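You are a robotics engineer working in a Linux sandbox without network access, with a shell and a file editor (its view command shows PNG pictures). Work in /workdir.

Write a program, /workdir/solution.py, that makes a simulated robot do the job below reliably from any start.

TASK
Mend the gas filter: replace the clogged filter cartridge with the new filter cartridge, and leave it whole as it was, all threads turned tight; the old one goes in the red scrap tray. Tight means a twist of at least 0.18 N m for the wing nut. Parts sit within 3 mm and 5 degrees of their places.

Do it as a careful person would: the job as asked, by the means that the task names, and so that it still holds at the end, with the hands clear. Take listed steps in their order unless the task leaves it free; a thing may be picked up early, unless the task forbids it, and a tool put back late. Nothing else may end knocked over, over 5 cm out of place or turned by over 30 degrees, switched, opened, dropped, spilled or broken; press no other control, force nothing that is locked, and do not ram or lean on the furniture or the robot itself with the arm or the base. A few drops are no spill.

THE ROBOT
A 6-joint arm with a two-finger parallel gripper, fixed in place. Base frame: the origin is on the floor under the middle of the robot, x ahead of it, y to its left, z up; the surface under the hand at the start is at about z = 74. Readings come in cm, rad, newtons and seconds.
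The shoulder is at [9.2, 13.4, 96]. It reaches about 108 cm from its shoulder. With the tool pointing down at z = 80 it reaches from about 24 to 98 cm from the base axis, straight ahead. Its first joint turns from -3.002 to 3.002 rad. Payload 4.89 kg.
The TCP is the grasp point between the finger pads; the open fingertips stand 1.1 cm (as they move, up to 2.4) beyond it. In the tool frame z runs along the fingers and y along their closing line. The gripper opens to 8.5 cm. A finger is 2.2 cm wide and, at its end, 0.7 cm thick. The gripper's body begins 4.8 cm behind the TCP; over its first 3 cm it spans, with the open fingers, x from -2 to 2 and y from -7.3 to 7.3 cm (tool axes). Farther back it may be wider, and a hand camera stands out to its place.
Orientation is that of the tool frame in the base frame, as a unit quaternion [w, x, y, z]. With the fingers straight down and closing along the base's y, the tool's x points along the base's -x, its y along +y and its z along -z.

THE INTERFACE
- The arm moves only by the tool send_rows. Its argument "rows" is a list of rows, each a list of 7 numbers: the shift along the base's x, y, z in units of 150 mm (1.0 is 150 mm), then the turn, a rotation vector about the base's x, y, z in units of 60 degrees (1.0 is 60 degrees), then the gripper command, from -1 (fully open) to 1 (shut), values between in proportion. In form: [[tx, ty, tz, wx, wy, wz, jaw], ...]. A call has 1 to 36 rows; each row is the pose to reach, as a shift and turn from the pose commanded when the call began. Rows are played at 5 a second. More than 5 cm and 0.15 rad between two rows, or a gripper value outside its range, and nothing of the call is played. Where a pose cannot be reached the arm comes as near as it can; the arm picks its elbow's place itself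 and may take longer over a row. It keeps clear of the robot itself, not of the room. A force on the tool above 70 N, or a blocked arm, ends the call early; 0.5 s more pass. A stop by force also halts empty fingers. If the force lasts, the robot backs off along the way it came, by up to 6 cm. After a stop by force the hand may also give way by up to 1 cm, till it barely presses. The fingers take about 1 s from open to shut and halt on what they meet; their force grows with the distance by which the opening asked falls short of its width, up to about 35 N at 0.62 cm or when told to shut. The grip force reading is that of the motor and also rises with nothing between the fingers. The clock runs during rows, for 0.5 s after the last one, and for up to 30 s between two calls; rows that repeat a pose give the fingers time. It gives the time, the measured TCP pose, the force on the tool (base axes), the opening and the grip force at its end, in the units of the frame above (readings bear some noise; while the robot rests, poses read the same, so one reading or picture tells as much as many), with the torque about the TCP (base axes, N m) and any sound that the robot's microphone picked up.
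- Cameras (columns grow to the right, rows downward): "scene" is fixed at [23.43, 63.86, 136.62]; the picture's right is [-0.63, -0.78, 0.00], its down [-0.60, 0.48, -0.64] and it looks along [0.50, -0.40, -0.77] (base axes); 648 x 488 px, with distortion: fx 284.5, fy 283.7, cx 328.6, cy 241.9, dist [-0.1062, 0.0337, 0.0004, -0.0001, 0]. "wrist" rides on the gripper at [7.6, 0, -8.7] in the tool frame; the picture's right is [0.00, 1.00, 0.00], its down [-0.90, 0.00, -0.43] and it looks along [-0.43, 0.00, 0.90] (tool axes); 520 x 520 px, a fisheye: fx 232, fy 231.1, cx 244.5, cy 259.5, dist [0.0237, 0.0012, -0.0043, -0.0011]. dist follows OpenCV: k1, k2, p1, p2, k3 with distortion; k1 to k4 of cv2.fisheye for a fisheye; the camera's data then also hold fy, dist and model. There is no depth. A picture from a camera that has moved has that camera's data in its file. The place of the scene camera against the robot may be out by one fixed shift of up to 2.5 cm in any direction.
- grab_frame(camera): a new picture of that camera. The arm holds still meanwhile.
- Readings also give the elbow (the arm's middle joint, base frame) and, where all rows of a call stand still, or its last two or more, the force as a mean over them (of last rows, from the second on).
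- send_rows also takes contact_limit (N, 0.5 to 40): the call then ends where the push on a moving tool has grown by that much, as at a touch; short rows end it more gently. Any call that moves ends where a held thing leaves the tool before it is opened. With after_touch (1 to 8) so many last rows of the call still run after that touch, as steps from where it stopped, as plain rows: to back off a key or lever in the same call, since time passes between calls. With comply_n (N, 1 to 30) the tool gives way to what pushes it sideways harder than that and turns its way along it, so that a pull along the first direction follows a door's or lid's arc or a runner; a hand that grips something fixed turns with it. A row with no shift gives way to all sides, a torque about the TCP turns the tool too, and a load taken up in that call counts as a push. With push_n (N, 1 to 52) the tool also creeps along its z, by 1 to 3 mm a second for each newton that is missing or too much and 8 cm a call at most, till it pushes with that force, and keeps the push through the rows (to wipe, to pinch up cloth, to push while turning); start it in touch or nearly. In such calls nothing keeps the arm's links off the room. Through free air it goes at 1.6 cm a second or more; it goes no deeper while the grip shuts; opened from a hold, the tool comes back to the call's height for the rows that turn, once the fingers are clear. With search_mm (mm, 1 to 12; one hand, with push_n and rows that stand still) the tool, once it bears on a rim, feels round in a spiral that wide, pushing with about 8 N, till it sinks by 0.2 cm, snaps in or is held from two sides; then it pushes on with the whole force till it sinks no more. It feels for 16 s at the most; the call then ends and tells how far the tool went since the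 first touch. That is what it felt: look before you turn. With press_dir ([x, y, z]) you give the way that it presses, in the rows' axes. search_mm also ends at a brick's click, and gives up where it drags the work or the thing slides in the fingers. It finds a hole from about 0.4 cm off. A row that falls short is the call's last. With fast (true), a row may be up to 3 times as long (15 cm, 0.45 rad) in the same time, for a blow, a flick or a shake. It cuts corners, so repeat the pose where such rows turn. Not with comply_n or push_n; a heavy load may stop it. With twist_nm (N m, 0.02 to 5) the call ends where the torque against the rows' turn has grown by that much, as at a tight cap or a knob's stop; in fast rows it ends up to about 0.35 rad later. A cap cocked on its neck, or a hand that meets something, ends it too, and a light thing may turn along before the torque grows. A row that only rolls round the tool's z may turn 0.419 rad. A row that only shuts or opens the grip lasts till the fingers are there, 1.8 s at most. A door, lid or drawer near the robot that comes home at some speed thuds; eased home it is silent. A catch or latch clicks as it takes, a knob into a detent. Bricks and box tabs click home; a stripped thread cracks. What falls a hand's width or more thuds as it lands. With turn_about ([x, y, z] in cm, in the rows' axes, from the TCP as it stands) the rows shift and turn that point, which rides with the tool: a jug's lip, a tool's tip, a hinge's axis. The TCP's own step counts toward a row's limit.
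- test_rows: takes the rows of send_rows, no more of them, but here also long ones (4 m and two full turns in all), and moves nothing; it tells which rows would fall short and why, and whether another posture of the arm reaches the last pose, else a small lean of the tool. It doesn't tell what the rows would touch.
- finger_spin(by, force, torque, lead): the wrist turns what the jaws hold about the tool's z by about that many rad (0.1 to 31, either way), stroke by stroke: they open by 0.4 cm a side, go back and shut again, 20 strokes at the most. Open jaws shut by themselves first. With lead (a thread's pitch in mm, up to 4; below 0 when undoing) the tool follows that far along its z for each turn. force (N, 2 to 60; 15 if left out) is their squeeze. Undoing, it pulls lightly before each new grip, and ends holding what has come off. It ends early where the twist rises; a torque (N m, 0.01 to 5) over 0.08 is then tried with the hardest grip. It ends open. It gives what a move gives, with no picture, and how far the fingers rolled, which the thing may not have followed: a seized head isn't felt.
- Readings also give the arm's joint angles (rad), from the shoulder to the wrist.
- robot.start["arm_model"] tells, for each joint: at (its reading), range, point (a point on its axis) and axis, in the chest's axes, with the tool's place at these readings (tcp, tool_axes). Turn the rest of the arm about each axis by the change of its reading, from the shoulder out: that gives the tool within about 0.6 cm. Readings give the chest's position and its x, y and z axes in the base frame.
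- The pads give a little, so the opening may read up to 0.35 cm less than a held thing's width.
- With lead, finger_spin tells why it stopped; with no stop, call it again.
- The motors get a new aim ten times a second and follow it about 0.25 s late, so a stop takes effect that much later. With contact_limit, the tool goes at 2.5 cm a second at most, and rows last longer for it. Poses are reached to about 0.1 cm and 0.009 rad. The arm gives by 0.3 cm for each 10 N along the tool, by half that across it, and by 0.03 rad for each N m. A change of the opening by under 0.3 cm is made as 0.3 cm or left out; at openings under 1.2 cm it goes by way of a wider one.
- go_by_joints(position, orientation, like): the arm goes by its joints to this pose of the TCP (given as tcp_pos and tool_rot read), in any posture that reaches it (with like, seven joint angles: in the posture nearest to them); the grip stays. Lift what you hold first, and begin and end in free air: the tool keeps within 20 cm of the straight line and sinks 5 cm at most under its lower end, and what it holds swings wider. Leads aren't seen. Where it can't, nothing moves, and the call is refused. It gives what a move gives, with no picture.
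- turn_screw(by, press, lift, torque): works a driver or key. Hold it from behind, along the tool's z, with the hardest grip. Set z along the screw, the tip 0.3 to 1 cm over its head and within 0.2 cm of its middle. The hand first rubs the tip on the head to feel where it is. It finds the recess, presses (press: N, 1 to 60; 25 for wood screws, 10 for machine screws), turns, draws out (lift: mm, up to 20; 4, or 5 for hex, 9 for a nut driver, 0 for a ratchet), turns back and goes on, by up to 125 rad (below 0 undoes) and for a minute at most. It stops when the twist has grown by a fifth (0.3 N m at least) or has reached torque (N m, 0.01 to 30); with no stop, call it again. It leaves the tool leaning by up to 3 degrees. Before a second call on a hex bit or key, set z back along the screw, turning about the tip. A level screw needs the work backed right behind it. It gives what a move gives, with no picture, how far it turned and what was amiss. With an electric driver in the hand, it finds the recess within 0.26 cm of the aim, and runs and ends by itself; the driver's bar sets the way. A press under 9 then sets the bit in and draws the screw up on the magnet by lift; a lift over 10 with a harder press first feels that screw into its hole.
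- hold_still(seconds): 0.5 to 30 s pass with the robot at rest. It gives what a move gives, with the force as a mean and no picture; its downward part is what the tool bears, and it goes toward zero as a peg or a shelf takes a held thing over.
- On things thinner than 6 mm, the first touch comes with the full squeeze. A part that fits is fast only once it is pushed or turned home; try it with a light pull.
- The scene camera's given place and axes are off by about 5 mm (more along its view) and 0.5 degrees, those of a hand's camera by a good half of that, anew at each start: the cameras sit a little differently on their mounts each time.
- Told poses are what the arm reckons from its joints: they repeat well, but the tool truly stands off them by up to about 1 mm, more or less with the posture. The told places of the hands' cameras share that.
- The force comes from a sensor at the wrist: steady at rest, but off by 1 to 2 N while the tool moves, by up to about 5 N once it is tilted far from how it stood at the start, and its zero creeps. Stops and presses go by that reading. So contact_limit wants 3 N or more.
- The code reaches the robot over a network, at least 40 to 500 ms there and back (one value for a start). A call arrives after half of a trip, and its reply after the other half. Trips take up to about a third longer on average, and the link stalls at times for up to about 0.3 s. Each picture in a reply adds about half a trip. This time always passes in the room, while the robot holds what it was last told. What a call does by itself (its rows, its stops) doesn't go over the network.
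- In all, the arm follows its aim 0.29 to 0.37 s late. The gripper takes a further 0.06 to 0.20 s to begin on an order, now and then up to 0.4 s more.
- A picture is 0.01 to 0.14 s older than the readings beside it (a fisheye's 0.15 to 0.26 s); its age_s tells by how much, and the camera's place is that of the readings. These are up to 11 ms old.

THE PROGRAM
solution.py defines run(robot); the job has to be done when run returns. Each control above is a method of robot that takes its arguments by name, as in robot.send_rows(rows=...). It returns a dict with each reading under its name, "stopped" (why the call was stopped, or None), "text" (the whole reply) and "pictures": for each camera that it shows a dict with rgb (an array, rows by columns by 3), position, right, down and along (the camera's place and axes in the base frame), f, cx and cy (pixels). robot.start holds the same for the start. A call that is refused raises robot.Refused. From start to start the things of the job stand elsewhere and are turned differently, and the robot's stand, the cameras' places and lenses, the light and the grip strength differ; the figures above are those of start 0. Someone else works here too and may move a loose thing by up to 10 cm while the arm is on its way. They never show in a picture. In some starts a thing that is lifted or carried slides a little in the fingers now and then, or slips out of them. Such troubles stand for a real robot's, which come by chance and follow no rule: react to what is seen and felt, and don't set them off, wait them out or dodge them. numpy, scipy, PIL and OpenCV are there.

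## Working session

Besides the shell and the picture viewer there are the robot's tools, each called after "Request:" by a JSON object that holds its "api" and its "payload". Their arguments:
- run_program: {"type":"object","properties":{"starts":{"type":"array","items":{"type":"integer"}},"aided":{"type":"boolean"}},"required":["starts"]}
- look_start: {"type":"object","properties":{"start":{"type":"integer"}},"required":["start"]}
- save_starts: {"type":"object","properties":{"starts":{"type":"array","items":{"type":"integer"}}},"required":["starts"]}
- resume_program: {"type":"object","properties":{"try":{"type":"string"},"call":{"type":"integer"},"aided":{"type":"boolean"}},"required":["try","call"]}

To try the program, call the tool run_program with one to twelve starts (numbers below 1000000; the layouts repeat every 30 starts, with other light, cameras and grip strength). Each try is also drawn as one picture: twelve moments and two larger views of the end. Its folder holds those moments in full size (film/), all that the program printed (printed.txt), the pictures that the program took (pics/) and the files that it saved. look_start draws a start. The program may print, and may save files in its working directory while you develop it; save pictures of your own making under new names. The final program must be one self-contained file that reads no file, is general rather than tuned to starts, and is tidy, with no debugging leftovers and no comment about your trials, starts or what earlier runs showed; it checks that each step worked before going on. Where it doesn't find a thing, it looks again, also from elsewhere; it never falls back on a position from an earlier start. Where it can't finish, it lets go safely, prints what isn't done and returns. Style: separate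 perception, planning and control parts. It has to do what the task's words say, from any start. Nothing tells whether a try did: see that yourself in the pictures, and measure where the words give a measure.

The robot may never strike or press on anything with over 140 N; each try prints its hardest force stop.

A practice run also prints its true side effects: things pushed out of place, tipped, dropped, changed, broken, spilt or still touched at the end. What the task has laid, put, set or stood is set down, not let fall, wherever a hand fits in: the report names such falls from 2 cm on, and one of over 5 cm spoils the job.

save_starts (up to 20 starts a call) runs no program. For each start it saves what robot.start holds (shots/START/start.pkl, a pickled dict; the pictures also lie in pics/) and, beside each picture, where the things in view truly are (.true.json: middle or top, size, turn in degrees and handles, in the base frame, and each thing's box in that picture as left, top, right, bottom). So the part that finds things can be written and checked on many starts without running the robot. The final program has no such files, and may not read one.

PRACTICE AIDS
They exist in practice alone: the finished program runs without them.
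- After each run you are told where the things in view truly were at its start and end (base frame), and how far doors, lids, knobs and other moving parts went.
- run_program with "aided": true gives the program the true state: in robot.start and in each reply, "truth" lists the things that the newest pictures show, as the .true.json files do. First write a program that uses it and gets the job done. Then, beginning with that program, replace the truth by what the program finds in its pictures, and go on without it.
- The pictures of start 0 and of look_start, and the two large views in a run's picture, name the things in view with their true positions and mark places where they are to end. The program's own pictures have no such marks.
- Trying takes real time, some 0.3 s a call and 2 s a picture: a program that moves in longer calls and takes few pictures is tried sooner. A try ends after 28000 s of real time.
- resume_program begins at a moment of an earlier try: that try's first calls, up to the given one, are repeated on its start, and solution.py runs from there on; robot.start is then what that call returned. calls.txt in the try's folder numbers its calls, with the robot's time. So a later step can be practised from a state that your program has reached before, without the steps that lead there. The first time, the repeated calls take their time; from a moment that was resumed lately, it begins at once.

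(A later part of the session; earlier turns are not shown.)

```bash
cd /workdir; sed -n 330,670p src/p4_job.py
```

```text
        if part is NUT:
            self.unscrew_nut(unloaded)
        self.lift(STUD_TOP + POST_MARGIN)

    # ---- Putting down; each tells whether the part is then where it was meant to go ----

    def carry_over(self, foot, height, yaw=None):
        """Carry the part until it hangs above foot, this far above the bench."""
        if yaw is None:
            yaw = self.scene.carrying_yaw(self.hold, foot, height, self.arm.pose.yaw)
        self.travel(self.hold.pose_for(point(foot, BENCH_Z + height), yaw))

    def lower_onto(self, foot, creep=99.0):
        """Lower the part onto foot, the last creep cm slowly; how far above foot it touches."""
        arm = self.arm
        pose = self.hold.pose_for(foot, arm.pose.yaw)
        stopped = None
        if arm.pose.pos[2] > pose.pos[2] + creep:
            stopped = arm.move(pose.shifted(creep * UP), step=0.5, contact_limit=TOUCH)
        if not stopped:
            arm.move(pose.shifted(-0.8 * UP), step=0.2, contact_limit=TOUCH)
        self.check_grip()
        return self.hold.underside(arm.measured)[2] - foot[2]

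    def stand_on(self, foot, allowance=1.2):
        """Set the part that hangs above foot down there, unless it touches more than allowance too early."""
        part = self.hold.part
        self.watch_hold()
        if self.lower_onto(foot, 1.5) > allowance:
            self.lift(HOVER_HEIGHT)
            return False
        self.scene.loose[part] = Placement.upright(foot, self.hold.placement(self.arm.pose).wings)
        self.release()
        return True

    def park(self):
        """Stand the carried part on a free place of the bench."""
        taken = []
        for _ in range(ATTEMPTS):
            spot = self.scene.parking_spot(7.0 if self.hold.stands else 13.0, taken)
            self.carry_over(spot, HOVER_HEIGHT)
            if self.stand_on(spot, 1.2 + 2.0 * len(taken)):
                return True
            taken.append(spot)
        raise JobError(f"the {self.hold.part.name} could not be set down")

    def put_in_tray(self):
        scene = self.scene
        for _ in range(ATTEMPTS):
            floor = scene.tray[0] + TRAY_FLOOR * UP
            self.carry_over(floor, HOVER_HEIGHT)
            if shows_tray_floor(self.look(), floor) and self.stand_on(floor):
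                return self.scrap_is_in_tray()
            self.carry_over(floor, 2.5 * HOVER_HEIGHT, self.arm.pose.yaw)
            scene.tray = find_tray(self.look(), scene.tray[0], 24, 0.5) or scene.tray
        raise JobError("the clogged cartridge could not be set in the tray")

    def scrap_is_in_tray(self):
        scene = self.scene
        self.arm.opening = FULL_OPENING
        view = self.look_from(scene.overlook(scene.tray[0]).shifted(-8.0 * UP))
        scene.tray = find_tray(view, scene.tray[0], 24, 0.5) or scene.tray
        foot, score = best_place([view], lambda views, feet: standing_score(views, OLD_CARTRIDGE, feet, RED),
                                 scene.tray[0] + TRAY_FLOOR * UP, 6.0, 0.3, OLD_CARTRIDGE.height * UP)
        if score > 0.2:
            scene.loose[OLD_CARTRIDGE] = Placement.upright(foot)
        return score > 0.2

    def align_over_post(self, yaw):
        """Hang the part upright and centred above the stud."""
        for _ in range(3):
            hold = self.hold
            self.carry_over(self.scene.filter, STUD_TOP + POST_MARGIN, yaw)
            self.watch_hold()
            if self.hold is hold:
                return

    def put_on_post(self):
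        arm, scene, part = self.arm, self.scene, self.hold.part
        seat = scene.seat(part)
        self.align_over_post(scene.carrying_yaw(self.hold, seat, STUD_TOP + POST_MARGIN, scene.shape.bearing(seat)))
        self.lower_onto(seat)
        for searches_left in (2, 1, 0):
            self.watch_hold()
            if self.hold.underside(arm.measured)[2] < seat[2] + SEAT_TOLERANCE:
                scene.stack[part] = Placement.upright(seat)
                self.release()
                self.check_seated(part)
                return True
            if searches_left:
                arm.feel_for_hole(10)
        self.lift(STUD_TOP + POST_MARGIN)
        self.park()
        return False

    def check_seated(self, part):
        """The part counts as lost unless the camera shows it in its seat."""
        scene, seat = self.scene, self.scene.seat(part)
        foot, score = fit_height(self.look(), part, seat, -0.4, 1.2)
        if score > 0.5 and abs(foot[2] - seat[2]) < SEAT_TOLERANCE:
            return
        del scene.stack[part]
        place = self.find_on_filter(part)
        if place is None or not np.allclose(place.foot, seat):
            raise PartLost
        scene.stack[part] = place

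    # ---- The wing nut ----------------------------------------------------------------

    def regrip_nut(self, way):
        """Let go of the threaded nut and take it again with room to turn it this way.

        Gives the force reading in between.
        """
        arm, place = self.arm, self.hold.placement(self.arm.pose)
        place = Placement.upright(point(self.scene.filter, place.foot[2]), place.wings)
        pose = self.scene.nut_grip(place.foot, place.wings, way)
        self.hold = None
        arm.set_opening(approach_opening(NUT))
        arm.roll(pose.yaw - arm.pose.yaw)
        arm.move(pose, rest=2)
        unloaded = arm.upward_force
        if not arm.close_on(NUT):
            raise PartLost
        self.hold = Hold.between(NUT, place, pose)
        return unloaded

    def nut_is_threaded(self, unloaded):
        """Whether the held nut resists a light pull."""
        arm, pose = self.arm, self.arm.pose
        arm.move(pose.shifted(0.35 * UP), step=0.2, rest=3)
        self.check_grip()
        if unloaded - arm.upward_force < 2.5:
            stopped = arm.move(pose.shifted(1.0 * UP), step=0.15, contact_limit=TOUCH)
            self.check_grip()
            if not stopped:
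                return False
        arm.move(pose, step=0.2)
        return True

    def turn_nut(self, way, **options):
        """One stroke, following the thread; way 1 undoes. Gives why it was stopped."""
        angle = way * min(np.pi, self.scene.shape.room_to_turn(self.arm.pose, way))
        stopped = self.arm.roll(angle, THREAD_PITCH * angle / (2 * np.pi), **options)
        self.check_grip()
        return stopped

    def unscrew_nut(self, unloaded):
        """Turn the held nut until it is off the thread; one that only lies on the stud is not turned."""
        if not self.nut_is_threaded(unloaded):
            return
        for _ in range(30):
            self.turn_nut(1)
            if not self.nut_is_threaded(unloaded):
                return
            unloaded = self.regrip_nut(1)
        raise JobError("the wing nut does not come off")

    def start_nut(self):
        """Set the carried nut on the stud and turn it; whether its thread has caught."""
        arm, scene = self.arm, self.scene
        tip = scene.filter + STUD_TOP * UP
        yaw = scene.nut_grip(tip, self.wings + 0.4, -1).yaw
        for attempt in range(ATTEMPTS):
            self.align_over_post(yaw)
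            unloaded = arm.upward_force
            aim = tip + 0.15 * np.sqrt(attempt) * heading(2.4 * attempt)
            arm.move(self.hold.pose_for(aim + 0.8 * UP, yaw), step=0.5)
            self.lower_onto(aim)
            arm.move(self.hold.pose_for(aim, yaw).at_height(arm.pose.pos[2] - 0.12), rest=2)
            self.turn_nut(-1, step=0.2, twist_nm=0.15)
            if self.nut_is_threaded(unloaded):
                place = Placement.upright(tip - 0.2 * UP, self.hold.placement(arm.pose).wings)
                scene.stack[NUT], self.hold = place, Hold.between(NUT, place, arm.pose)
                return True
            self.lift(STUD_TOP + POST_MARGIN)
        return False

    def run_nut_down(self):
        """Turn the started nut until the twist rises; whether it went the whole length of the thread."""
        turned = np.pi
        for _ in range(30):
            self.regrip_nut(-1)
            yaw = self.arm.pose.yaw
            stopped = self.turn_nut(-1, step=0.2, twist_nm=0.15)
            turned += yaw - self.arm.pose.yaw
            if stopped:
                break
        self.scene.stack[NUT] = self.hold.placement(self.arm.pose)
        return THREAD_PITCH * turned / (2 * np.pi) > STUD_TOP - NUT.seat - SEAT_TOLERANCE - 0.05

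    def tighten_nut(self):
        """Turn the nut on in small steps; whether it then bears the final twist at rest."""
        arm = self.arm
        self.regrip_nut(-1)
        for _ in range(30):
            arm.roll(-0.05)
            arm.rest()
            self.check_grip()
            if arm.twist > FINAL_TWIST:
                arm.roll(0.02)
                return True
        return False

    def fit_nut(self):
        """Screw the carried nut home; one that is held aslant cannot be turned, and is parked for a new grip."""
        if abs(self.hold.lean) > 0.05 or not self.start_nut():
            self.park()
            return False
        tight = any(self.run_nut_down() and self.tighten_nut() for _ in range(2))
        self.scene.stack[NUT] = Placement.upright(self.scene.seat(NUT), self.hold.placement(self.arm.pose).wings)
        self.release()
        if not tight:
            raise PartLost
        self.check_seated(NUT)
        return True

    # ---- Parts that have left the fingers --------------------------------------------

    def recover(self, part):
        """Find a lost part; if it has fallen over or lies awkwardly, stand it on a free place."""
        scene = self.scene
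        place = self.find(part, self.lost_at)
        room = min(scene.distance(place.foot + 0.3 * UP), scene.beyond_tray(place.foot))
        if place.tilt < 0.1 and level_distance(place.foot, scene.filter) < 0.1:
            scene.stack[part] = place
        elif self.clear_neighbour(part, place):
            self.lost_at = place.foot
        elif place.tilt < 0.2 and room > part.extent + 1.0 and scene.choose_grip(part, place):
            scene.loose[part] = place
        else:
            self.fetch(part, place)

    def clear_neighbour(self, part, place):
        """Move aside a loose part that crowds the part at place, if it can be gripped; whether one was moved."""
        scene, neighbour = self.scene, self.scene.neighbour(part, place)
        if neighbour is None or neighbour in self.moved_aside:
            return False
        self.moved_aside.add(neighbour)
        scene.loose[part] = place
        movable = scene.choose_grip(neighbour, scene.loose[neighbour]) is not None
        if movable:
            self.transfer(neighbour, self.park)
        del scene.loose[part]
        return movable

    def fetch(self, part, place):
        """Grip a part in any attitude, turn it as upright as the hand can and park it."""
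        arm, scene = self.arm, self.scene
        _, pose, arm.opening, hold = scene.righting_grip(part, place, self.tried_grips)
        self.tried_grips.append(pose)
        self.travel(scene.headroom(pose.shifted(3.0 * UP), arm.opening))
        stopped = arm.move(pose.shifted(0.5 * UP), step=0.4, contact_limit=TOUCH)
        stopped = stopped or arm.move(pose.shifted(-0.5 * UP), step=0.1, contact_limit=TOUCH - 1)
        if stopped and arm.pose.pos[2] > pose.pos[2] + 0.5:
            raise PartLost
        width = pinch(part, place, pose.yaw)[1]
        arm.set_opening(max(0.0, width - 1.2), rows=3)
        if not arm.gripping or abs(arm.width - width) > 0.9:
            raise PartLost
        self.hold, self.sight_error = hold, None
        if level_distance(place.foot, scene.filter) < 2 * part.extent:
            self.lift(STUD_TOP + POST_MARGIN)
        else:
            self.lift(hold.underside(scene.headroom(pose, arm.width, hold))[2] - BENCH_Z)
        self.park()
        self.lost_at, self.tried_grips = scene.loose.pop(part).foot, []

    # ---- The whole -------------------------------------------------------------------

    def transfer(self, part, deliver):
        """Pick a part up from wherever it is and deliver it, anew until that has worked."""
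        scene, self.tried_grips = self.scene, []
        for _ in range(8 * ATTEMPTS):
            try:
                if part in scene.stack:
                    self.pick_from_post(part)
                elif part in scene.loose:
                    self.pick_from_bench(part)
                else:
                    self.recover(part)
                if self.hold and deliver():
                    return
            except PartLost:
                self.lost_at = self.arm.measured.pos
                self.let_go()
                scene.stack.pop(part, None)
                scene.loose.pop(part, None)
        raise JobError(f"the {part.name} could not be put in its place")

    def finish(self):
        """Check from above that the scrap is still in its tray, and leave the hand there."""
        if not self.scrap_is_in_tray():
            self.transfer(OLD_CARTRIDGE, self.put_in_tray)

    def steps(self):
        """The steps of the job, in order."""
        def move(part, deliver):
            return lambda: self.transfer(part, deliver)

        return [("find the things", self.survey),
                ("measure the filter", self.measure_filter),
                ("take off the wing nut", move(NUT, self.park)),
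                ("take off the bowl", move(BOWL, self.park)),
                ("take off the ring", move(RING, self.park)),
                ("put the clogged cartridge in the tray", move(OLD_CARTRIDGE, self.put_in_tray)),
                ("fit the new cartridge", move(NEW_CARTRIDGE, self.put_on_post)),
                ("fit the ring", move(RING, self.put_on_post)),
                ("fit the bowl", move(BOWL, self.put_on_post)),
                ("fit and tighten the wing nut", move(NUT, self.fit_nut)),
                ("check the tray", self.finish)]

    def give_up(self):
        """Set down what the hand holds, on a free place if that can be done, and clear the hand."""
        if self.hold and self.hold.part not in self.scene.stack:
            with suppress(Exception):
                if level_distance(self.arm.pose.pos, self.scene.filter) < 4.0:
                    self.lift(STUD_TOP + POST_MARGIN)
                self.park()
        with suppress(self.robot.Refused):
            self.let_go()


def run(robot):
    job = Job(robot)
    steps = job.steps()
    for index, (_, step) in enumerate(steps):
        try:
            step()
        except Exception as error:      # whatever it is, the hand is to be left empty and clear
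            job.give_up()
            print(f"Stopped: {error}. Not done: " + "; ".join(name for name, _ in steps[index:]) + ".")
            return
    print("The filter is mended.")
```

Request:
{"api": "run_program", "payload": {"starts": [235,236,237,238,239,240], "aided": true}}

```text
start 235: the program ran to its end; ended at 603 s after 321 calls; force stops 0; side effects: none; picture: runs/035_start235/film.png
truly, at the start (base frame, cm): new filter cartridge middle [71.7, 63.1, 76.2], turned -56.0 degrees; filter bowl middle [54.5, 45.0, 81.3], turned -90.0 degrees; wing nut middle [54.5, 45.0, 85.4], turned -90.0 degrees; scrap top [53.3, 16.8, 74.4], turned -120.0 degrees
truly, at the end (base frame, cm): filter bowl middle [54.5, 45.0, 81.3], turned -100.0 degrees; wing nut middle [54.5, 45.0, 85.4], turned -101.0 degrees; clogged filter cartridge middle [53.6, 16.9, 76.6], turned -136.0 degrees; scrap top [53.3, 16.8, 74.4], turned -120.0 degrees; red scrap tray middle [53.3, 16.8, 75.5], turned -120.0 degrees; filter leaflet middle [79.1, 32.2, 87.3], turned -81.0 degrees
The filter is mended.

start 236: the program ran to its end; ended at 626 s after 331 calls; force stops 0; side effects: none; picture: runs/035_start236/film.png
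truly, at the start (base frame, cm): new filter cartridge middle [60.8, 74.5, 76.2], turned -171.0 degrees; filter bowl middle [54.5, 50.0, 81.3], turned -90.0 degrees; wing nut middle [54.5, 50.0, 85.4], turned -90.0 degrees; scrap top [53.3, 23.7, 74.4], turned -58.0 degrees; red scrap tray middle [53.3, 23.7, 75.5], turned -58.0 degrees
truly, at the end (base frame, cm): filter bowl middle [54.5, 50.0, 81.3], turned -102.0 degrees; wing nut middle [54.5, 50.0, 85.4], turned -101.0 degrees; clogged filter cartridge middle [53.6, 24.0, 76.6], turned -90.0 degrees; scrap top [53.3, 23.7, 74.4], turned -58.0 degrees; red scrap tray middle [53.3, 23.7, 75.5], turned -58.0 degrees; filter leaflet middle [82.8, 43.8, 87.3], turned -97.0 degrees
The filter is mended.

start 237: the program ran to its end; ended at 610 s after 328 calls; force stops 0; side effects: none; picture: runs/035_start237/film.png
truly, at the start (base frame, cm): new filter cartridge middle [66.2, 75.1, 76.2], turned -14.0 degrees; filter bowl middle [64.5, 50.0, 81.3], turned -90.0 degrees; wing nut middle [64.5, 50.0, 85.4], turned -90.0 degrees; scrap top [59.8, 22.5, 74.4], turned -101.0 degrees; red scrap tray middle [59.8, 22.5, 75.5], turned -101.0 degrees
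truly, at the end (base frame, cm): filter bowl middle [64.5, 50.1, 81.3], turned -88.0 degrees; wing nut middle [64.5, 50.0, 85.4], turned -101.0 degrees; clogged filter cartridge middle [59.7, 22.5, 76.6], turned -121.0 degrees; scrap top [59.8, 22.5, 74.4], turned -101.0 degrees; red scrap tray middle [59.8, 22.5, 75.5], turned -101.0 degrees; filter leaflet middle [88.6, 44.2, 87.3], turned -109.0 degrees
The filter is mended.

start 238: the program ran to its end; ended at 558 s after 309 calls; force stops 0; side effects: none; picture: runs/035_start238/film.png
truly, at the start (base frame, cm): new filter cartridge middle [65.8, -29.0, 76.2], turned -141.0 degrees; filter bowl middle [54.5, -30.0, 81.3], turned -90.0 degrees; wing nut middle [54.5, -30.0, 85.4], turned -90.0 degrees; scrap top [60.6, -52.3, 74.4], turned -65.0 degrees
truly, at the end (base frame, cm): filter bowl middle [35.5, 9.3, 76.7], turned -9.0 degrees; clogged filter cartridge middle [61.0, -52.5, 76.6], turned -60.0 degrees; scrap top [60.6, -52.3, 74.4], turned -65.0 degrees
Stopped: there is no clear way for the hand. Not done: fit the bowl; fit and tighten the wing nut; check the tray.

start 239: the program ran to its end; ended at 654 s after 331 calls; force stops 0; side effects: none; picture: runs/035_start239/film.png
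truly, at the start (base frame, cm): new filter cartridge middle [54.3, 68.3, 76.2], turned -161.0 degrees; filter bowl middle [59.5, 55.0, 81.3], turned -90.0 degrees; wing nut middle [59.5, 55.0, 85.4], turned -90.0 degrees; scrap top [47.4, 40.7, 74.4], turned -95.0 degrees; ear defenders middle [95.0, 3.0, 78.1], turned -60.0 degrees
truly, at the end (base frame, cm): filter bowl middle [59.5, 55.1, 81.3], turned -80.0 degrees; wing nut middle [59.5, 55.0, 85.4], turned 78.0 degrees; clogged filter cartridge middle [47.5, 40.5, 76.6], turned -105.0 degrees; scrap top [47.4, 40.7, 74.4], turned -95.0 degrees; red scrap tray middle [47.4, 40.7, 75.5], turned -95.0 degrees
The filter is mended.

start 240: the program ran to its end; ended at 672 s after 340 calls; force stops 0; side effects: none; picture: runs/035_start240/film.png
truly, at the start (base frame, cm): new filter cartridge middle [35.7, 69.8, 76.2], turned 162.0 degrees; filter bowl middle [54.5, 50.0, 81.3], turned -90.0 degrees; wing nut middle [54.5, 50.0, 85.4], turned -90.0 degrees; scrap top [53.9, 34.8, 74.4], turned -90.0 degrees; red scrap tray middle [53.9, 34.8, 75.5], turned -90.0 degrees; ear defenders middle [90.0, -2.0, 78.1], turned -60.0 degrees
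truly, at the end (base frame, cm): filter bowl middle [54.5, 50.1, 81.3], turned -103.0 degrees; wing nut middle [54.5, 50.0, 85.4], turned -102.0 degrees; clogged filter cartridge middle [53.9, 35.0, 76.6], turned -105.0 degrees; scrap top [53.9, 34.8, 74.4], turned -90.0 degrees; red scrap tray middle [53.9, 34.8, 75.5], turned -90.0 degrees; filter leaflet middle [76.2, 52.6, 87.3], turned -79.0 degrees
The filter is mended.
```

```bash
cd /workdir; cat dev/lg.sh; cat dev/logger.py; tail -80 runs/035_start238/printed.txt; ls runs/035_start238
```

```text
#!/bin/bash
# lg.sh run from to [all]
f=/workdir/runs/$1/log.txt
awk -v a=$2 -v b=$3 '$1>=a && $1<=b' $f | if [ -z "$4" ]; then grep -v '^ *[0-9]* *[0-9.]* *\. .*[0-9] *$' | grep -v 'turn_nut\|regrip_nut\|nut_is_thr\|> watch_hold\|> locate\|< locate\|PIC$'; else cat; fi | sed 's/  */ /g; s/ [0-9.]*s$//; s/, / /g' | cut -c1-170


# ---- practice only ----
import pickle as _pk, time as _tm, traceback as _tb
_LOG=open('log.txt','w'); _DEPTH=[0]; _FRAMES=[]; _N=[0]; _CLK=[0.0]
def _w(*a): _LOG.write('%4d %5.1f '%(_N[0],_CLK[0])+'  '*_DEPTH[0]+' '.join(map(str,a))+'\n'); _LOG.flush()
def _f(x):
    if isinstance(x,Part): return x.name.split()[-1] if 'cartridge' not in x.name else x.name.split()[0]
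    if isinstance(x,Pose): return 'P(%s y%.0f l%.0f)'%(_f(x.pos),np.degrees(x.yaw),np.degrees(x.lean))
    if isinstance(x,Placement): return 'Pl(%s w%.0f%s)'%(_f(x.foot),np.degrees(x.wings),'' if x.axis[2]>0.999 else ' t%.0f h%.0f'%(np.degrees(x.tilt),np.degrees(direction(x.axis))))
    if isinstance(x,Hold): return 'H(%s l%.1f w%.0f)'%(_f(x.inside.foot),np.degrees(x.lean),np.degrees(x.inside.wings))
    if isinstance(x,View): return 'V%s'%x.picture.get('n','')
    if isinstance(x,np.ndarray): return '['+' '.join('%.2f'%v for v in x)+']' if x.ndim==1 and x.size<9 else 'arr'
    if isinstance(x,(float,np.floating)): return '%.2f'%x
    if isinstance(x,(list,tuple)): return '('+','.join(_f(v) for v in x[:8])+')'
    if x is None or isinstance(x,(str,int,bool,np.bool_)): return str(x)[:70]
    return getattr(x,'__name__','.')
def _wrapm(cls,name):
    fn=getattr(cls,name)
    def g(self,*a,**k):
        _w('>',name,*map(_f,a)); _DEPTH[0]+=1
        try: r=fn(self,*a,**k)
        except BaseException as e:
            _DEPTH[0]-=1; _w('!',name,type(e).__name__,e)
            if not isinstance(e,(JobError,PartLost)) and _DEPTH[0]==0: _w(_tb.format_exc())
            raise
        _DEPTH[0]-=1
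        if r is not None or name in('take_hold','watch_hold','locate'): _w('<',name,_f(r if r is not None or name=='locate' else self.hold))
        return r
    g.__name__=name; setattr(cls,name,g)
def _wrapf(name):
    fn=globals()[name]
    def g(*a,**k):
        t=_tm.process_time(); r=fn(*a,**k); _w('=',name,*[_f(x) for x in a[:2] if isinstance(x,(Part,View)) or isinstance(x,list) and isinstance(x[0],View)],'->',_f(r),'%.1fs'%(_tm.process_time()-t)); return r
    globals()[name]=g
for _n,_v in list(vars(Job).items()):
    if callable(_v) and _n not in('__init__','look','check_grip','steps','look_from','travel','rise','carry_over','look_round'): _wrapm(Job,_n)
for _n in('best_place','refine_standing','fit_height','find_valve_turn','likely_spots','fit_silhouette','calibrate','wing_angle','find_tray','find_leaflet',"fit_on_post","hole_contrast"):
    if _n in globals(): _wrapf(_n)

_JOB=[None]; _init=Job.__init__
def _i(self,r): _init(self,r); _JOB[0]=self
Job.__init__=_i
_SHORT={'wing nut':'nut','filter bowl':'bowl','swarf catcher ring':'ring','clogged filter cartridge':'clogged','new filter cartridge':'new','red scrap tray':'tray'}
class _Proxy:
    def __init__(s,r): s.r=r; s.start=r.start; s.Refused=r.Refused; s.last=r.start; s.seen={}
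    def send_rows(s,**k):
        try: r=s.r.send_rows(**k)
        except s.Refused as e: _w('REFUSED',e); raise
        _N[0]+=1; _CLK[0]=r['clock']; s.last=r
        j=r['joint angles']; extra=[l for l in r['text'].split('\n') if 'sound' in l.lower() or 'hear' in l.lower()]
        _w('.',len(k['rows']),*(['SHORT'] if 'out of reach' in r['text'] else []),*[a[:7] for a in k if a!='rows'],r['tcp_pos'],'y%.0f'%np.degrees(j[0]-j[-1]),'F',r.get('mean force',r['force']),'T',r['ft_torque'][2],'w',r['width'],'g',r['gripper_force'],('STOP '+r['stopped'][:110]) if r['stopped'] else '',*extra)
        if 'search_mm' in k: _w('TEXT',r['text'][:400].replace('\n',' | '))
        return r
    def grab_frame(s,**k):
        r=s.r.grab_frame(**k); _N[0]+=1; p=r['pictures'][k['camera']]; p['n']=_N[0]
        q={a:b for a,b in p.items() if a!='rgb'}
        _FRAMES.append(dict(n=_N[0],cam=k['camera'],pic=q,png=cv2.imencode('.png',p['rgb'])[1],mount=_JOB[0].mount_error.copy(),filter=_JOB[0].scene.filter,hold=None if _JOB[0].hold is None else dict(part=_f(_JOB[0].hold.part),foot=_JOB[0].hold.inside.foot,lean=_JOB[0].hold.lean,axes=_JOB[0].hold.inside.axes),known=None if _JOB[0].scene.bench is None else [x.astype(np.float32) for x in _JOB[0].scene.pieces()],sight=_JOB[0].sight_error,truth=r.get('truth'),last={a:b for a,b in s.last.items() if a not in('pictures','truth')}))
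        ch=[]
        for t in r.get('truth') or []:
            if t['name'] in _SHORT:
                v='%s%s y%.0f t%.0f'%(_SHORT[t['name']],t['centre'],t['yaw'],t['tilt'])
                if s.seen.get(t['name'])!=v: ch.append(v)
                s.seen[t['name']]=v
        _w('PIC',*ch)
        return r
    def __getattr__(s,n):
        f=getattr(s.r,n)
        def g(**k):
            r=f(**k); _N[0]+=1; _w('.',n,r.get('text','')[:200].replace('\n',' | ')); return r
        return g
_run=run
def run(robot):
    try: _run(_Proxy(robot))
    except BaseException: _w(_tb.format_exc()); print('CRASH',_tb.format_exc()[-300:])
    finally: _pk.dump(_FRAMES,open('frames.pkl','wb'))
Stopped: there is no clear way for the hand. Not done: fit the bowl; fit and tighten the wing nut; check the tray.
calls.txt
film
film.png
frames.pkl
log.txt
pics
printed.txt
solution.py
```

View /workdir/runs/035_start238/film.png

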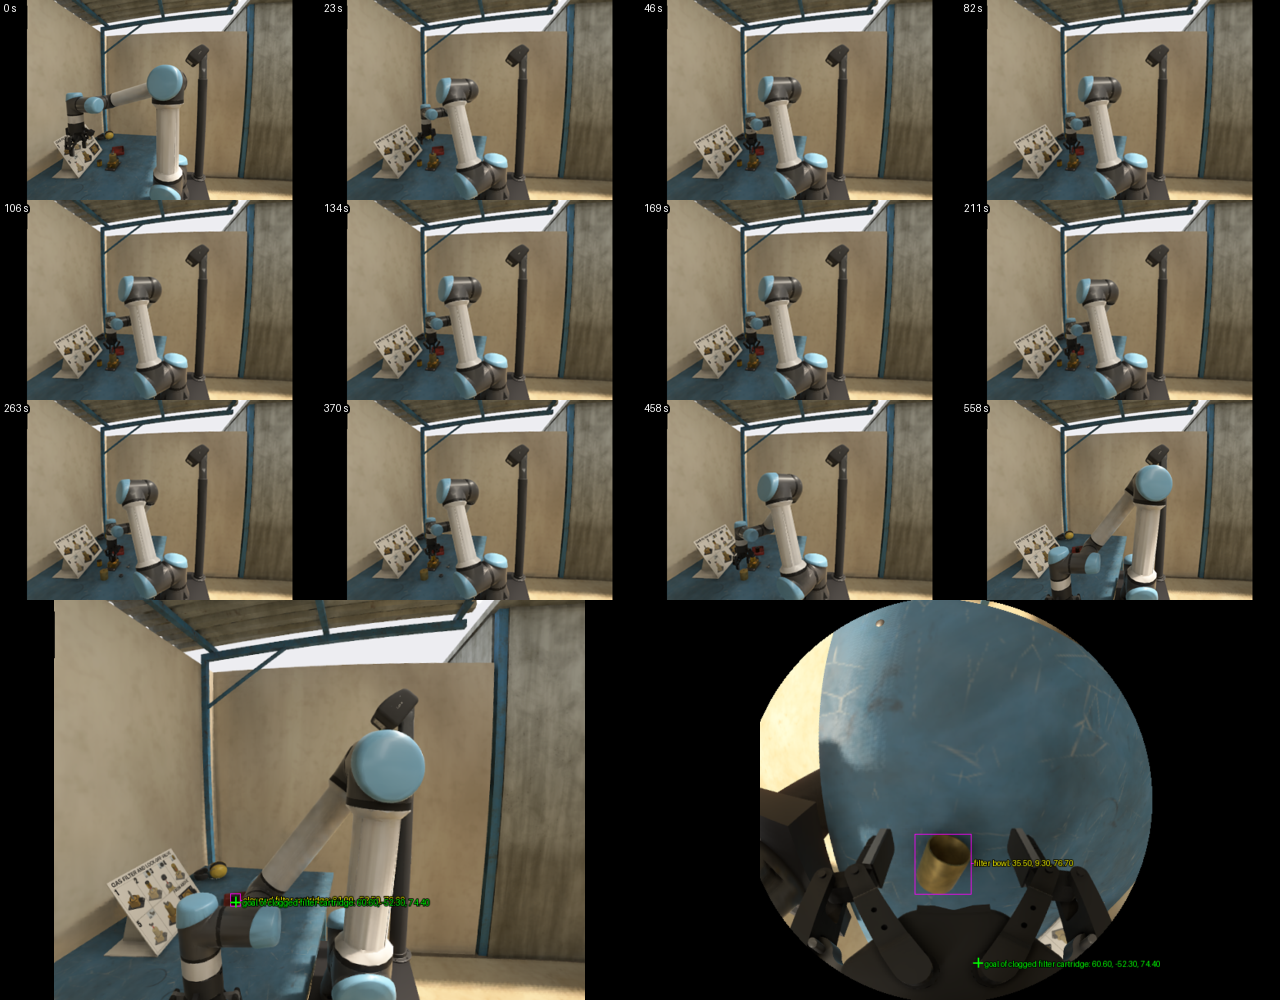

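```bash
cd /workdir; cat src/p2_plan.py
```

```text
# ======================================================================================
# Planning
# ======================================================================================

FULL_OPENING = 8.5
OVERLOOK_Z = BENCH_Z + 33.0     # the hand clears everything on the bench at this height
HOVER_HEIGHT = 7.3              # whatever moves sideways stays this far above the bench
CAMERA_PLACE = (7.6, 0.0, -8.7)  # in the tool frame
MAX_STRETCH = 0.985
BODY_RADIUS = 28.0              # the tool and wrist keep this far from the robot's axis
ROLL_LIMIT = 2.95
LEANS = np.radians(np.arange(-55, 36, 5))       # beyond these, the wrist or camera nears the bench


class ArmShape:
    """The arm's geometry, as far as reach and clearance need it."""

    def __init__(self, start):
        model, chest = start["arm_model"], np.array(start["chest axes"])
        points = start["chest position"] + np.array(model["point"] + [model["tcp"]]) @ chest
        axes = np.array(model["axis"]) @ chest

        def gap(joint, other):
            return np.linalg.norm(np.cross(points[other] - points[joint], axes[joint]))

        self.base = point(points[0], points[1, 2])
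        self.side = (points[6] - points[0]) @ axes[1]
        self.links = gap(1, 3) + gap(3, 4)
        self.wrist_link = abs((points[6] - points[5]) @ axes[5])
        self.tool_length = gap(5, 7)

    def bearing(self, place):
        return direction(place - self.base)

    def posture(self, pose):
        """How far the arm is stretched (1 is straight), its last joint, and its wrist's joints."""
        along = pose.axes[:, 2]
        wrist = pose.pos - self.tool_length * along
        swing = self.bearing(wrist) - np.arcsin(min(1.0, self.side / level_distance(wrist, self.base)))
        across = heading(swing + np.pi / 2)
        link = unit(np.cross(along, across))
        knuckle = wrist - self.wrist_link * link
        forearm_end = knuckle - self.side * across
        stretch = np.linalg.norm(forearm_end - self.base) / self.links
        roll = swing - pose.yaw + wrap(direction(link @ pose.axes * [-1, 1, 1]) - swing + pose.yaw)
        return stretch, roll, np.array([wrist, knuckle, forearm_end])

    def reaches(self, pose):
        stretch, roll, joints = self.posture(pose)
        return (stretch < MAX_STRETCH and abs(roll) < ROLL_LIMIT + 0.01
                and level_distance([pose.pos, joints[0]], self.base).min() > BODY_RADIUS)

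    def room_to_turn(self, pose, way):
        """How far the tool can still turn this way (1 or -1) about the vertical."""
        return ROLL_LIMIT + way * self.posture(pose)[1]

    def hull(self, pose, opening):
        """Middles and radii of balls that cover the fingers, gripper, camera and wrist."""
        half, tip = opening / 2, fingertip_reach(opening)
        pair = [(x, half + 0.35, tip - back, 0.45) for x in (-0.75, 0.75) for back in (0.4, 1.5)]
        pair += [(0, half + 1.3, tip - 3.6, 1.6), (0, 5.2, -6.3, 2.4)]
        body = [(0, 0, -7, 2.3), (0, 0, -10, 4.2), (0, 0, -14, 4.5), (0, 0, -19, 5.0), (8.3, 0, -10, 3.2)]
        balls = np.array(pair + [(x, -y, z, r) for x, y, z, r in pair] + body)
        middles = np.concatenate([pose.pos + balls[:, :3] @ pose.axes.T, self.posture(pose)[2]])
        return middles, np.append(balls[:, 3], [6.0, 6.0, 6.5])


def outside(*gaps):
    """Distance from a solid, given the distances from its bounds that are square to each other."""
    gaps = np.stack(gaps)
    return np.linalg.norm(np.maximum(gaps, 0), axis=0) + np.minimum(gaps.max(0), 0)


def approach_opening(part):
    return min(FULL_OPENING, max(part.width + 2.6, WING_SPAN + 1.2))


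def pad_pose(target, depth, yaw, lean, width):
    """The pose in which the pads reach depth below target, and have it in their middle at that level."""
    slope, side = max(abs(np.tan(lean)), 1e-6), np.copysign(1.0, lean)
    chord = min(depth / slope + depth * slope, FINGER_WIDTH / np.cos(lean))
    corner = Pose(target - depth * UP + side * (depth * slope - chord / 2) * heading(yaw), float(yaw), float(lean))
    return corner.shifted(-corner.axes @ [side * FINGER_WIDTH / 2, 0.0, fingertip_reach(width)])


def grip_pose(part, foot, yaw, lean=0.0):
    """The pose that has the pads on a part standing at foot."""
    depth = (part.height - part.tips) / 2
    return pad_pose(foot + (part.tips + depth) * UP, depth, yaw, lean, part.width)


def pinch(part, place, yaw):
    """The point between the pads' contacts with a part in any attitude, and its width there."""
    corners = place.carry(part.corners)
    across = corners @ heading(yaw + np.pi / 2)
    contacts = np.array([corners[np.abs(across - end) < 0.2].mean(0) for end in (across.min(), across.max())])
    return point(contacts.mean(0), max(contacts[:, 2].min() - 0.2, corners[:, 2].min() + 0.04)), float(np.ptp(across))


def righted(hold):
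    """The hold with the lean that stands the part up, or else lays it down; and the cost of that."""
    def tilt(lean):
        return hold.placement(Pose(UP, 0.0, lean)).tilt

    def cost(lean):
        unsteady = 4.0 * tilt(lean) ** 2 if tilt(lean) < STANDING_TILT else 10.0 + 8.0 * (tilt(lean) - lying) ** 2
        return unsteady + 0.1 * abs(lean - hold.lean)

    lying = tilt(hold.lean) if 1.3 < tilt(hold.lean) < 2.3 else np.pi / 2
    lean = float(min(LEANS, key=cost))
    return replace(hold, lean=lean), cost(lean)


class Scene:
    """What is known of the things on the bench, and the plans that follow from it."""

    def __init__(self, shape):
        self.shape = shape
        self.filter = None      # the foot of the filter's axis
        self.valve_turn = None  # the direction of the valve's coil
        self.tray = None        # (middle, turn)
        self.leaflet = None     # (middle of its front foot, direction behind it)
        self.bench = None       # a BenchMap
        self.strange = None     # on its grid: where the survey showed neither bench nor a known thing
        self.stack = {}         # part: placement on the post
        self.loose = {}         # part: placement on the bench or in the tray

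    def seat(self, part):
        return self.filter + part.seat * UP

    def assume_closed(self, foot, wings=0.0):
        """Note that the filter stands at foot with its old parts in their seats."""
        self.filter = foot
        self.stack = {part: Placement.upright(self.seat(part), wings) for part in (OLD_CARTRIDGE, RING, BOWL, NUT)}

    def beyond_tray(self, points):
        """How far the points are outside the tray's walls, seen from above."""
        middle, turn = self.tray
        return np.maximum(np.abs((points - middle) @ heading(turn)) - TRAY_SIZE[0] / 2,
                          np.abs((points - middle) @ heading(turn + np.pi / 2)) - TRAY_SIZE[1] / 2)

    def pieces(self):
        """The corners of the convex pieces of all known things."""
        pieces = valve_pieces(self.filter, self.valve_turn or 0.0) + [cylinder(self.filter, 0.7, STUD_TOP)]
        pieces += self.bench.surroundings()
        for side in range(4):
            pieces.append(block(self.tray[0], self.tray[1] + side * np.pi / 2, TRAY_SIZE[side % 2] / 2, 1.0,
                                TRAY_SIZE[1 - side % 2] + 1.0, TRAY_SIZE[2]))
        for part, place in (*self.stack.items(), *self.loose.items()):
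            pieces += [place.carry(piece) for piece in part.pieces]
        if self.leaflet is not None:
            width, depth, tall = LEAFLET_SIZE
            section = ((-1.0, 0.0), (depth + 1.0, 0.0), (depth / 2, tall), (depth / 4 - 1.0, tall / 2))
            pieces.append(Placement.upright(*self.leaflet).carry(
                np.array([(x, side * (width / 2 + 2.0), z) for x, z in section for side in (1, -1)])))
        return pieces

    # ---- Clearance -------------------------------------------------------------------

    def distance(self, points, ignore=()):
        """From each point to the nearest thing but the parts in ignore."""
        height = points[..., 2] - BENCH_Z
        gaps = [np.full(height.shape, 99.0)]
        if self.filter is not None:
            off_axis = level_distance(points, self.filter)
            gaps.append(outside(off_axis - 0.7, height - STUD_TOP))
            if self.valve_turn is None:
                gaps.append(outside(off_axis - VALVE_RADIUS, height - VALVE_BLOCKS[1][3]))
            else:
                x, y = ((points - self.filter) @ heading(self.valve_turn + turn) for turn in (0.0, np.pi / 2))
                gaps += [outside(np.abs(x - middle) - length / 2, np.abs(y) - width / 2, height - top)
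                         for middle, length, width, top in VALVE_BLOCKS]
        if self.tray is not None:
            gaps.append(outside(np.abs(self.beyond_tray(points) + 0.2) - 0.3, height - TRAY_SIZE[2]))
        if self.leaflet is not None:
            (foot, behind), (width, depth, tall) = self.leaflet, LEAFLET_SIZE
            off_ridge = np.abs((points - foot) @ heading(behind) - depth / 2)
            face = ((off_ridge - depth / 2) * tall + height * depth / 2) / np.hypot(tall, depth / 2)
            ends = np.abs((points - foot) @ heading(behind + np.pi / 2)) - width / 2
            gaps.append(outside(np.maximum(face, height - tall) - 1.0, ends - 2.0))
        for part, place in (*self.stack.items(), *self.loose.items()):
            if part not in ignore:
                corners, middle = place.carry(part.corners), place.carry(part.middle)
                gaps.append(outside(level_distance(points, middle) - level_distance(corners, middle).max(),
                                    points[..., 2] - corners[:, 2].max()))
        return np.min(gaps, 0)

    def clearance(self, poses, opening, hold=None, ignore=()):
        """The least gap round the hand and what it holds at these poses; -inf if out of reach."""
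        if not all(self.shape.reaches(pose) for pose in poses):
            return -np.inf
        middles, radii = map(np.array, zip(*(self.shape.hull(pose, opening) for pose in poses)))
        gap = min((self.distance(middles, ignore) - radii).min(),
                  (middles[..., 2] - radii - BENCH_Z)[radii > 2].min())
        if hold is not None:
            corners = np.array([hold.placement(pose).carry(hold.part.corners) for pose in poses])
            gap = min(gap, self.distance(corners, ignore).min())
        return float(gap)

    # ---- Routes and viewpoints -------------------------------------------------------

    def ways(self, start, goal):
        """Ways from start to goal: straight; then up, over and down; then also drawn in towards the base."""
        def drawn_in(pose, z, distance):
            return pose.shifted(-distance * heading(self.shape.bearing(pose.pos))).at_height(z)

        yield [start, goal]
        for inward in (0.0, 8.0, 16.0, 26.0):
            for z in np.arange(max(start.pos[2], goal.pos[2]), OVERLOOK_Z + 4, 3.0):
                first, last = drawn_in(start, z, inward), drawn_in(goal, z, inward)
                yield [start, first, last, goal]
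                yield [start, start.at_height(z), drawn_in(first.towards(last, 0.5), z, 8.0), goal.at_height(z), goal]
                if inward:
                    yield [start, first, replace(first.towards(last, 0.5), lean=0.0), last,
                           drawn_in(goal, goal.pos[2] + 5.0, 0.0), goal]

    def route(self, start, goal, opening, hold=None):
        """The corners of the first way from start to goal that is clear."""
        ends = min(self.clearance([end], opening, hold) for end in (start, goal))
        wanted, best = np.clip(ends - 0.3, -0.5, 2.0), (min(-0.5, ends - 0.3), None)
        for way in self.ways(start, goal):
            poses = [pose for a, b in zip(way, way[1:]) for pose in a.steps_to(b, 1.5, 0.15)]
            gap = self.clearance(poses, opening, hold)
            if gap > best[0]:
                best = (gap, way[1:])
            if gap >= wanted:
                break
        if best[1] is None:
            raise NoWay("there is no clear way for the hand")
        return best[1]

    def headroom(self, pose, opening, hold=None):
        """The first pose straight above this one in which the hand is clear of everything."""
        poses = [pose.shifted(rise * UP) for rise in np.arange(0.0, 20.0)]
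        poses = [pose for pose in poses if pose.pos[2] > BENCH_Z + HOVER_HEIGHT + 2.0]
        return max(poses, key=lambda pose: min(1.2, self.clearance([pose], opening, hold)))

    def overlook(self, place, side=0.0, turn=0.0):
        """A pose high above place, or as near to it as the arm reaches."""
        bearing = self.shape.bearing(place)
        pose = Pose(point(place, OVERLOOK_Z) + side * heading(bearing + np.pi / 2), bearing + turn)
        while self.shape.posture(pose)[0] > 0.93:
            pose = pose.shifted(-heading(bearing))
        return pose

    def filter_viewpoints(self, twist):
        """Clear poses that show the closed filter from all round and from above."""
        bearing, top = self.shape.bearing(self.filter), self.seat(NUT) + WING_HEIGHT * UP
        poses = []
        for yaw in bearing + twist + np.array([2.0, 0.0, -2.0]):
            poses += [Pose(top + 6.5 * UP + 6.0 * heading(yaw), yaw), Pose(top + 3.0 * UP, yaw)]
        return [pose for pose in poses if self.clearance([pose], FULL_OPENING) > 1.0]

    def viewpoints(self, place, height):
        """Clear poses that look down at place from up to three sides, from this height or more."""
        bearing, poses = self.shape.bearing(place), []
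        for turns in ((2.0, 1.5, 1.0), (0.0, 0.4, -0.4), (-2.0, -1.5, -1.0)):
            options = (Pose(place + rise * UP - back * heading(bearing + turn), bearing + turn)
                       for turn in turns for rise in height + np.arange(0, 13, 4) for back in (3.0, -3.0))
            poses.append(next((pose for pose in options if self.clearance([pose], FULL_OPENING) > 1.5), None))
        return [pose for pose in poses if pose]

    def next_lookout(self, near, visited):
        """The place over the known bench that is nearest to near and not yet searched, or None."""
        grid = self.bench.grid
        wanted = (self.bench.inland(grid) > 9.0) & (np.abs(level_distance(grid, self.shape.base) - 65) < 29)
        for place in visited:
            wanted &= level_distance(grid, place) > 20.0
        return grid[wanted][level_distance(grid[wanted], near).argmin()] if wanted.any() else None

    def note_strange_things(self):
        grid = self.bench.grid
        self.strange = (self.bench.bare == 0) & (self.distance(grid) > 3.0) & (self.beyond_tray(grid) > 0)

    def is_familiar(self, place):
        """Whether anything unknown at place can only be a part that has got there since the survey."""
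        near = level_distance(self.bench.grid, place) < 3.0
        return (self.strange[near] & (self.bench.inland(self.bench.grid[near]) > 1.0)).sum() < 0.1 * near.sum()

    def supports(self, part, place):
        """Whether a part could rest at place: on the bench, or else on the tray, the valve or another part."""
        underside = place.underside(part)
        touching = self.distance(place.carry(part.corners)).min() < 0.8
        return self.bench.inland(underside) > -0.5 and underside[2] < BENCH_Z + (5.5 if touching else 0.9)

    def neighbour(self, part, place):
        """A loose part on the bench that stands too close to a part at place for the fingers, or None."""
        middle = place.carry(part.middle)
        return next((other for other, there in self.loose.items() if self.beyond_tray(there.foot) > 0
                     and level_distance(there.foot, middle) < part.extent + other.radius + 1.2), None)

    def viewpoint_of_top(self, part, place):
        """A clear pose that looks aslant at the top of a part in any attitude, or None."""
        top, bearing = place.carry(part.height * UP), self.shape.bearing(place.foot)
        turns = (0.0, 0.5, -0.5, 1.0, -1.0, 1.6, -1.6, 2.2, -2.2, 2.8)
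        for rise, back, turn in product((9.5, 14.0), (6.0, 2.0, 10.0), turns):
            pose = Pose(point(top, BENCH_Z + rise) - back * heading(bearing + turn), bearing + turn)
            slant = unit(pose.pos + pose.axes @ CAMERA_PLACE - top) @ place.axis
            if 0.5 < slant < 0.9 and self.clearance([pose], FULL_OPENING) > 1.5:
                return pose
        return None

    # ---- Grips and places ------------------------------------------------------------

    def approach_cost(self, part, pose, opening):
        """What the lack of room costs on the way straight down to a grip; inf where there is none."""
        rising = [pose.shifted(rise * UP) for rise in (0, 1.5, 3, 6, 9, STUD_TOP + 2.5)]
        gap = self.clearance(rising, opening, ignore=(part,))
        return 1.5 * max(0.0, 2.5 - gap) ** 1.5 + 20.0 * max(0.0, -gap) if gap > -1.2 else np.inf

    def cheapest(self, part, options):
        """The best of options (cost, grip pose, opening, ...), once the room for each is counted."""
        best = (np.inf,)
        for option in sorted(options, key=lambda option: option[0]):
            if option[0] < best[0]:
                cost = option[0] + self.approach_cost(part, *option[1:3])
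                if cost < best[0]:
                    best = (cost, *option[1:])
        if len(best) == 1:
            raise NoWay(f"the {part.name} cannot be reached")
        return best

    def choose_grip(self, part, place):
        """The best pose in which to grip a part that stands at place; None if there is no room."""
        bearing = self.shape.bearing(place.foot)
        if part is NUT:
            yaws = place.wings - FLAT_ANGLE + np.pi * np.arange(-2, 3)
        else:
            yaws = bearing + np.radians(np.arange(-165, 151, 15))
        leans = np.radians(np.arange(-42, 43, 6) if part.tips > 1 else np.arange(-18, 19, 6))
        options = [(6.0 * abs(lean) + 0.5 * abs(yaw - bearing), grip_pose(part, place.foot, yaw, lean),
                    approach_opening(part)) for yaw in yaws for lean in leans]
        try:
            return self.cheapest(part, options)[1]
        except NoWay:
            return None

    def righting_grip(self, part, place, tried=()):
        """A grip on a part in any attitude: its cost, its pose, the opening to come with, and the hold.

        It is chosen so that the part can be set down upright, and unlike the poses tried.
        """
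        bearing, steepness = self.shape.bearing(place.foot), abs(place.axis[2])
        if steepness > 0.94:
            square, spacing = place.wings, np.pi / (2 if part is NUT else 12)
        else:
            square, spacing = direction(place.axis), np.pi / (2 if steepness < 0.35 else 1)
        options = []
        for yaw in bearing + wrap(square + np.arange(0, 2 * np.pi - 0.01, spacing) - bearing + 0.2) - 0.2:
            target, width = pinch(part, place, yaw)
            room = target[2] - max(BENCH_Z, place.underside(part)[2])
            for lean in LEANS:
                deep = min(room, 1.2 * np.cos(lean) + FINGER_WIDTH / 2 * abs(np.sin(lean)))
                for depth in (deep, deep - 0.55):
                    pose = pad_pose(target, depth, yaw, lean, width)
                    hold, cost = righted(Hold.between(part, place, pose))
                    cost += 2.0 * abs(lean) + 0.2 * abs(yaw - bearing) + 3.0 * (deep - depth)
                    cost += 2.0 * sum(level_distance(old.pos, pose.pos) < 2.5 and abs(old.yaw - yaw) < 0.4
                                      for old in tried)
                    if depth > -0.1 and width < FULL_OPENING - 1.0:
                        options.append((cost, pose, min(FULL_OPENING, width + 1.2), hold))
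        return self.cheapest(part, options)

    def carrying_yaw(self, hold, foot, height, near):
        """The yaw nearest to near at which the hand has room to lower the part from height onto foot.

        A part that will not stand upright is laid so that it can be righted from there.
        """
        ignore = tuple(self.stack) if level_distance(foot, self.filter) < 1.0 else ()

        def cost(yaw):
            poses = [hold.pose_for(point(foot, z), yaw) for z in (foot[2], BENCH_Z + height)]
            gap = self.clearance(poses, approach_opening(hold.part), ignore=ignore)
            return abs(yaw - near) + 4.0 * max(0.0, 2.0 - gap)

        def cost_of_righting(yaw):
            try:
                return self.righting_grip(hold.part, hold.placement(hold.pose_for(foot, yaw)))[0]
            except NoWay:
                return 99.0

        costs = {float(yaw): cost(yaw) for yaw in near + np.radians(np.arange(-345, 346, 15))}
        yaws = [yaw for yaw in sorted(costs, key=costs.get) if np.isfinite(costs[yaw])]
        if not yaws:
            raise JobError(f"the place for the {hold.part.name} cannot be reached")
        if hold.stands:
            return yaws[0]
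        return min(yaws[::2], key=lambda yaw: 0.5 * costs[yaw] + cost_of_righting(yaw))

    def nut_grip(self, foot, wings, way):
        """The pose on the flats of the nut's hub that leaves most room to turn it this way."""
        poses = [grip_pose(NUT, foot, wings + way * FLAT_ANGLE + k * np.pi) for k in range(-3, 4)]
        return max(filter(self.shape.reaches, poses), key=lambda pose: self.shape.room_to_turn(pose, way))

    def parking_spot(self, elbow_room, avoid=()):
        """A bare place near the filter and in easy reach, if possible with elbow_room round it."""
        grid, bare = self.bench.grid, self.bench.room
        gap = np.minimum.reduce([self.distance(grid + 0.5 * UP) - 1.0, self.beyond_tray(grid) - 1.0,
                                 *(level_distance(grid, foot) - 2.0 for foot in avoid)])
        room, radius = np.minimum(bare, gap), level_distance(grid, self.shape.base)
        cost = (level_distance(grid, self.filter) + 6.0 * np.maximum(0, 7.0 - room)
                + 2.0 * np.maximum(0, elbow_room - gap) + 1.5 * np.maximum(0, np.abs(radius - 58) - 18))
        if self.leaflet is not None:
            foot, behind = self.leaflet
            cost += np.maximum(0, (grid - foot) @ heading(behind) + 14)
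        best = np.unravel_index(cost.argmin(), cost.shape)
        if room[best] < 3.5:
            raise JobError("there is no free place on the bench")
        return grid[best]
```

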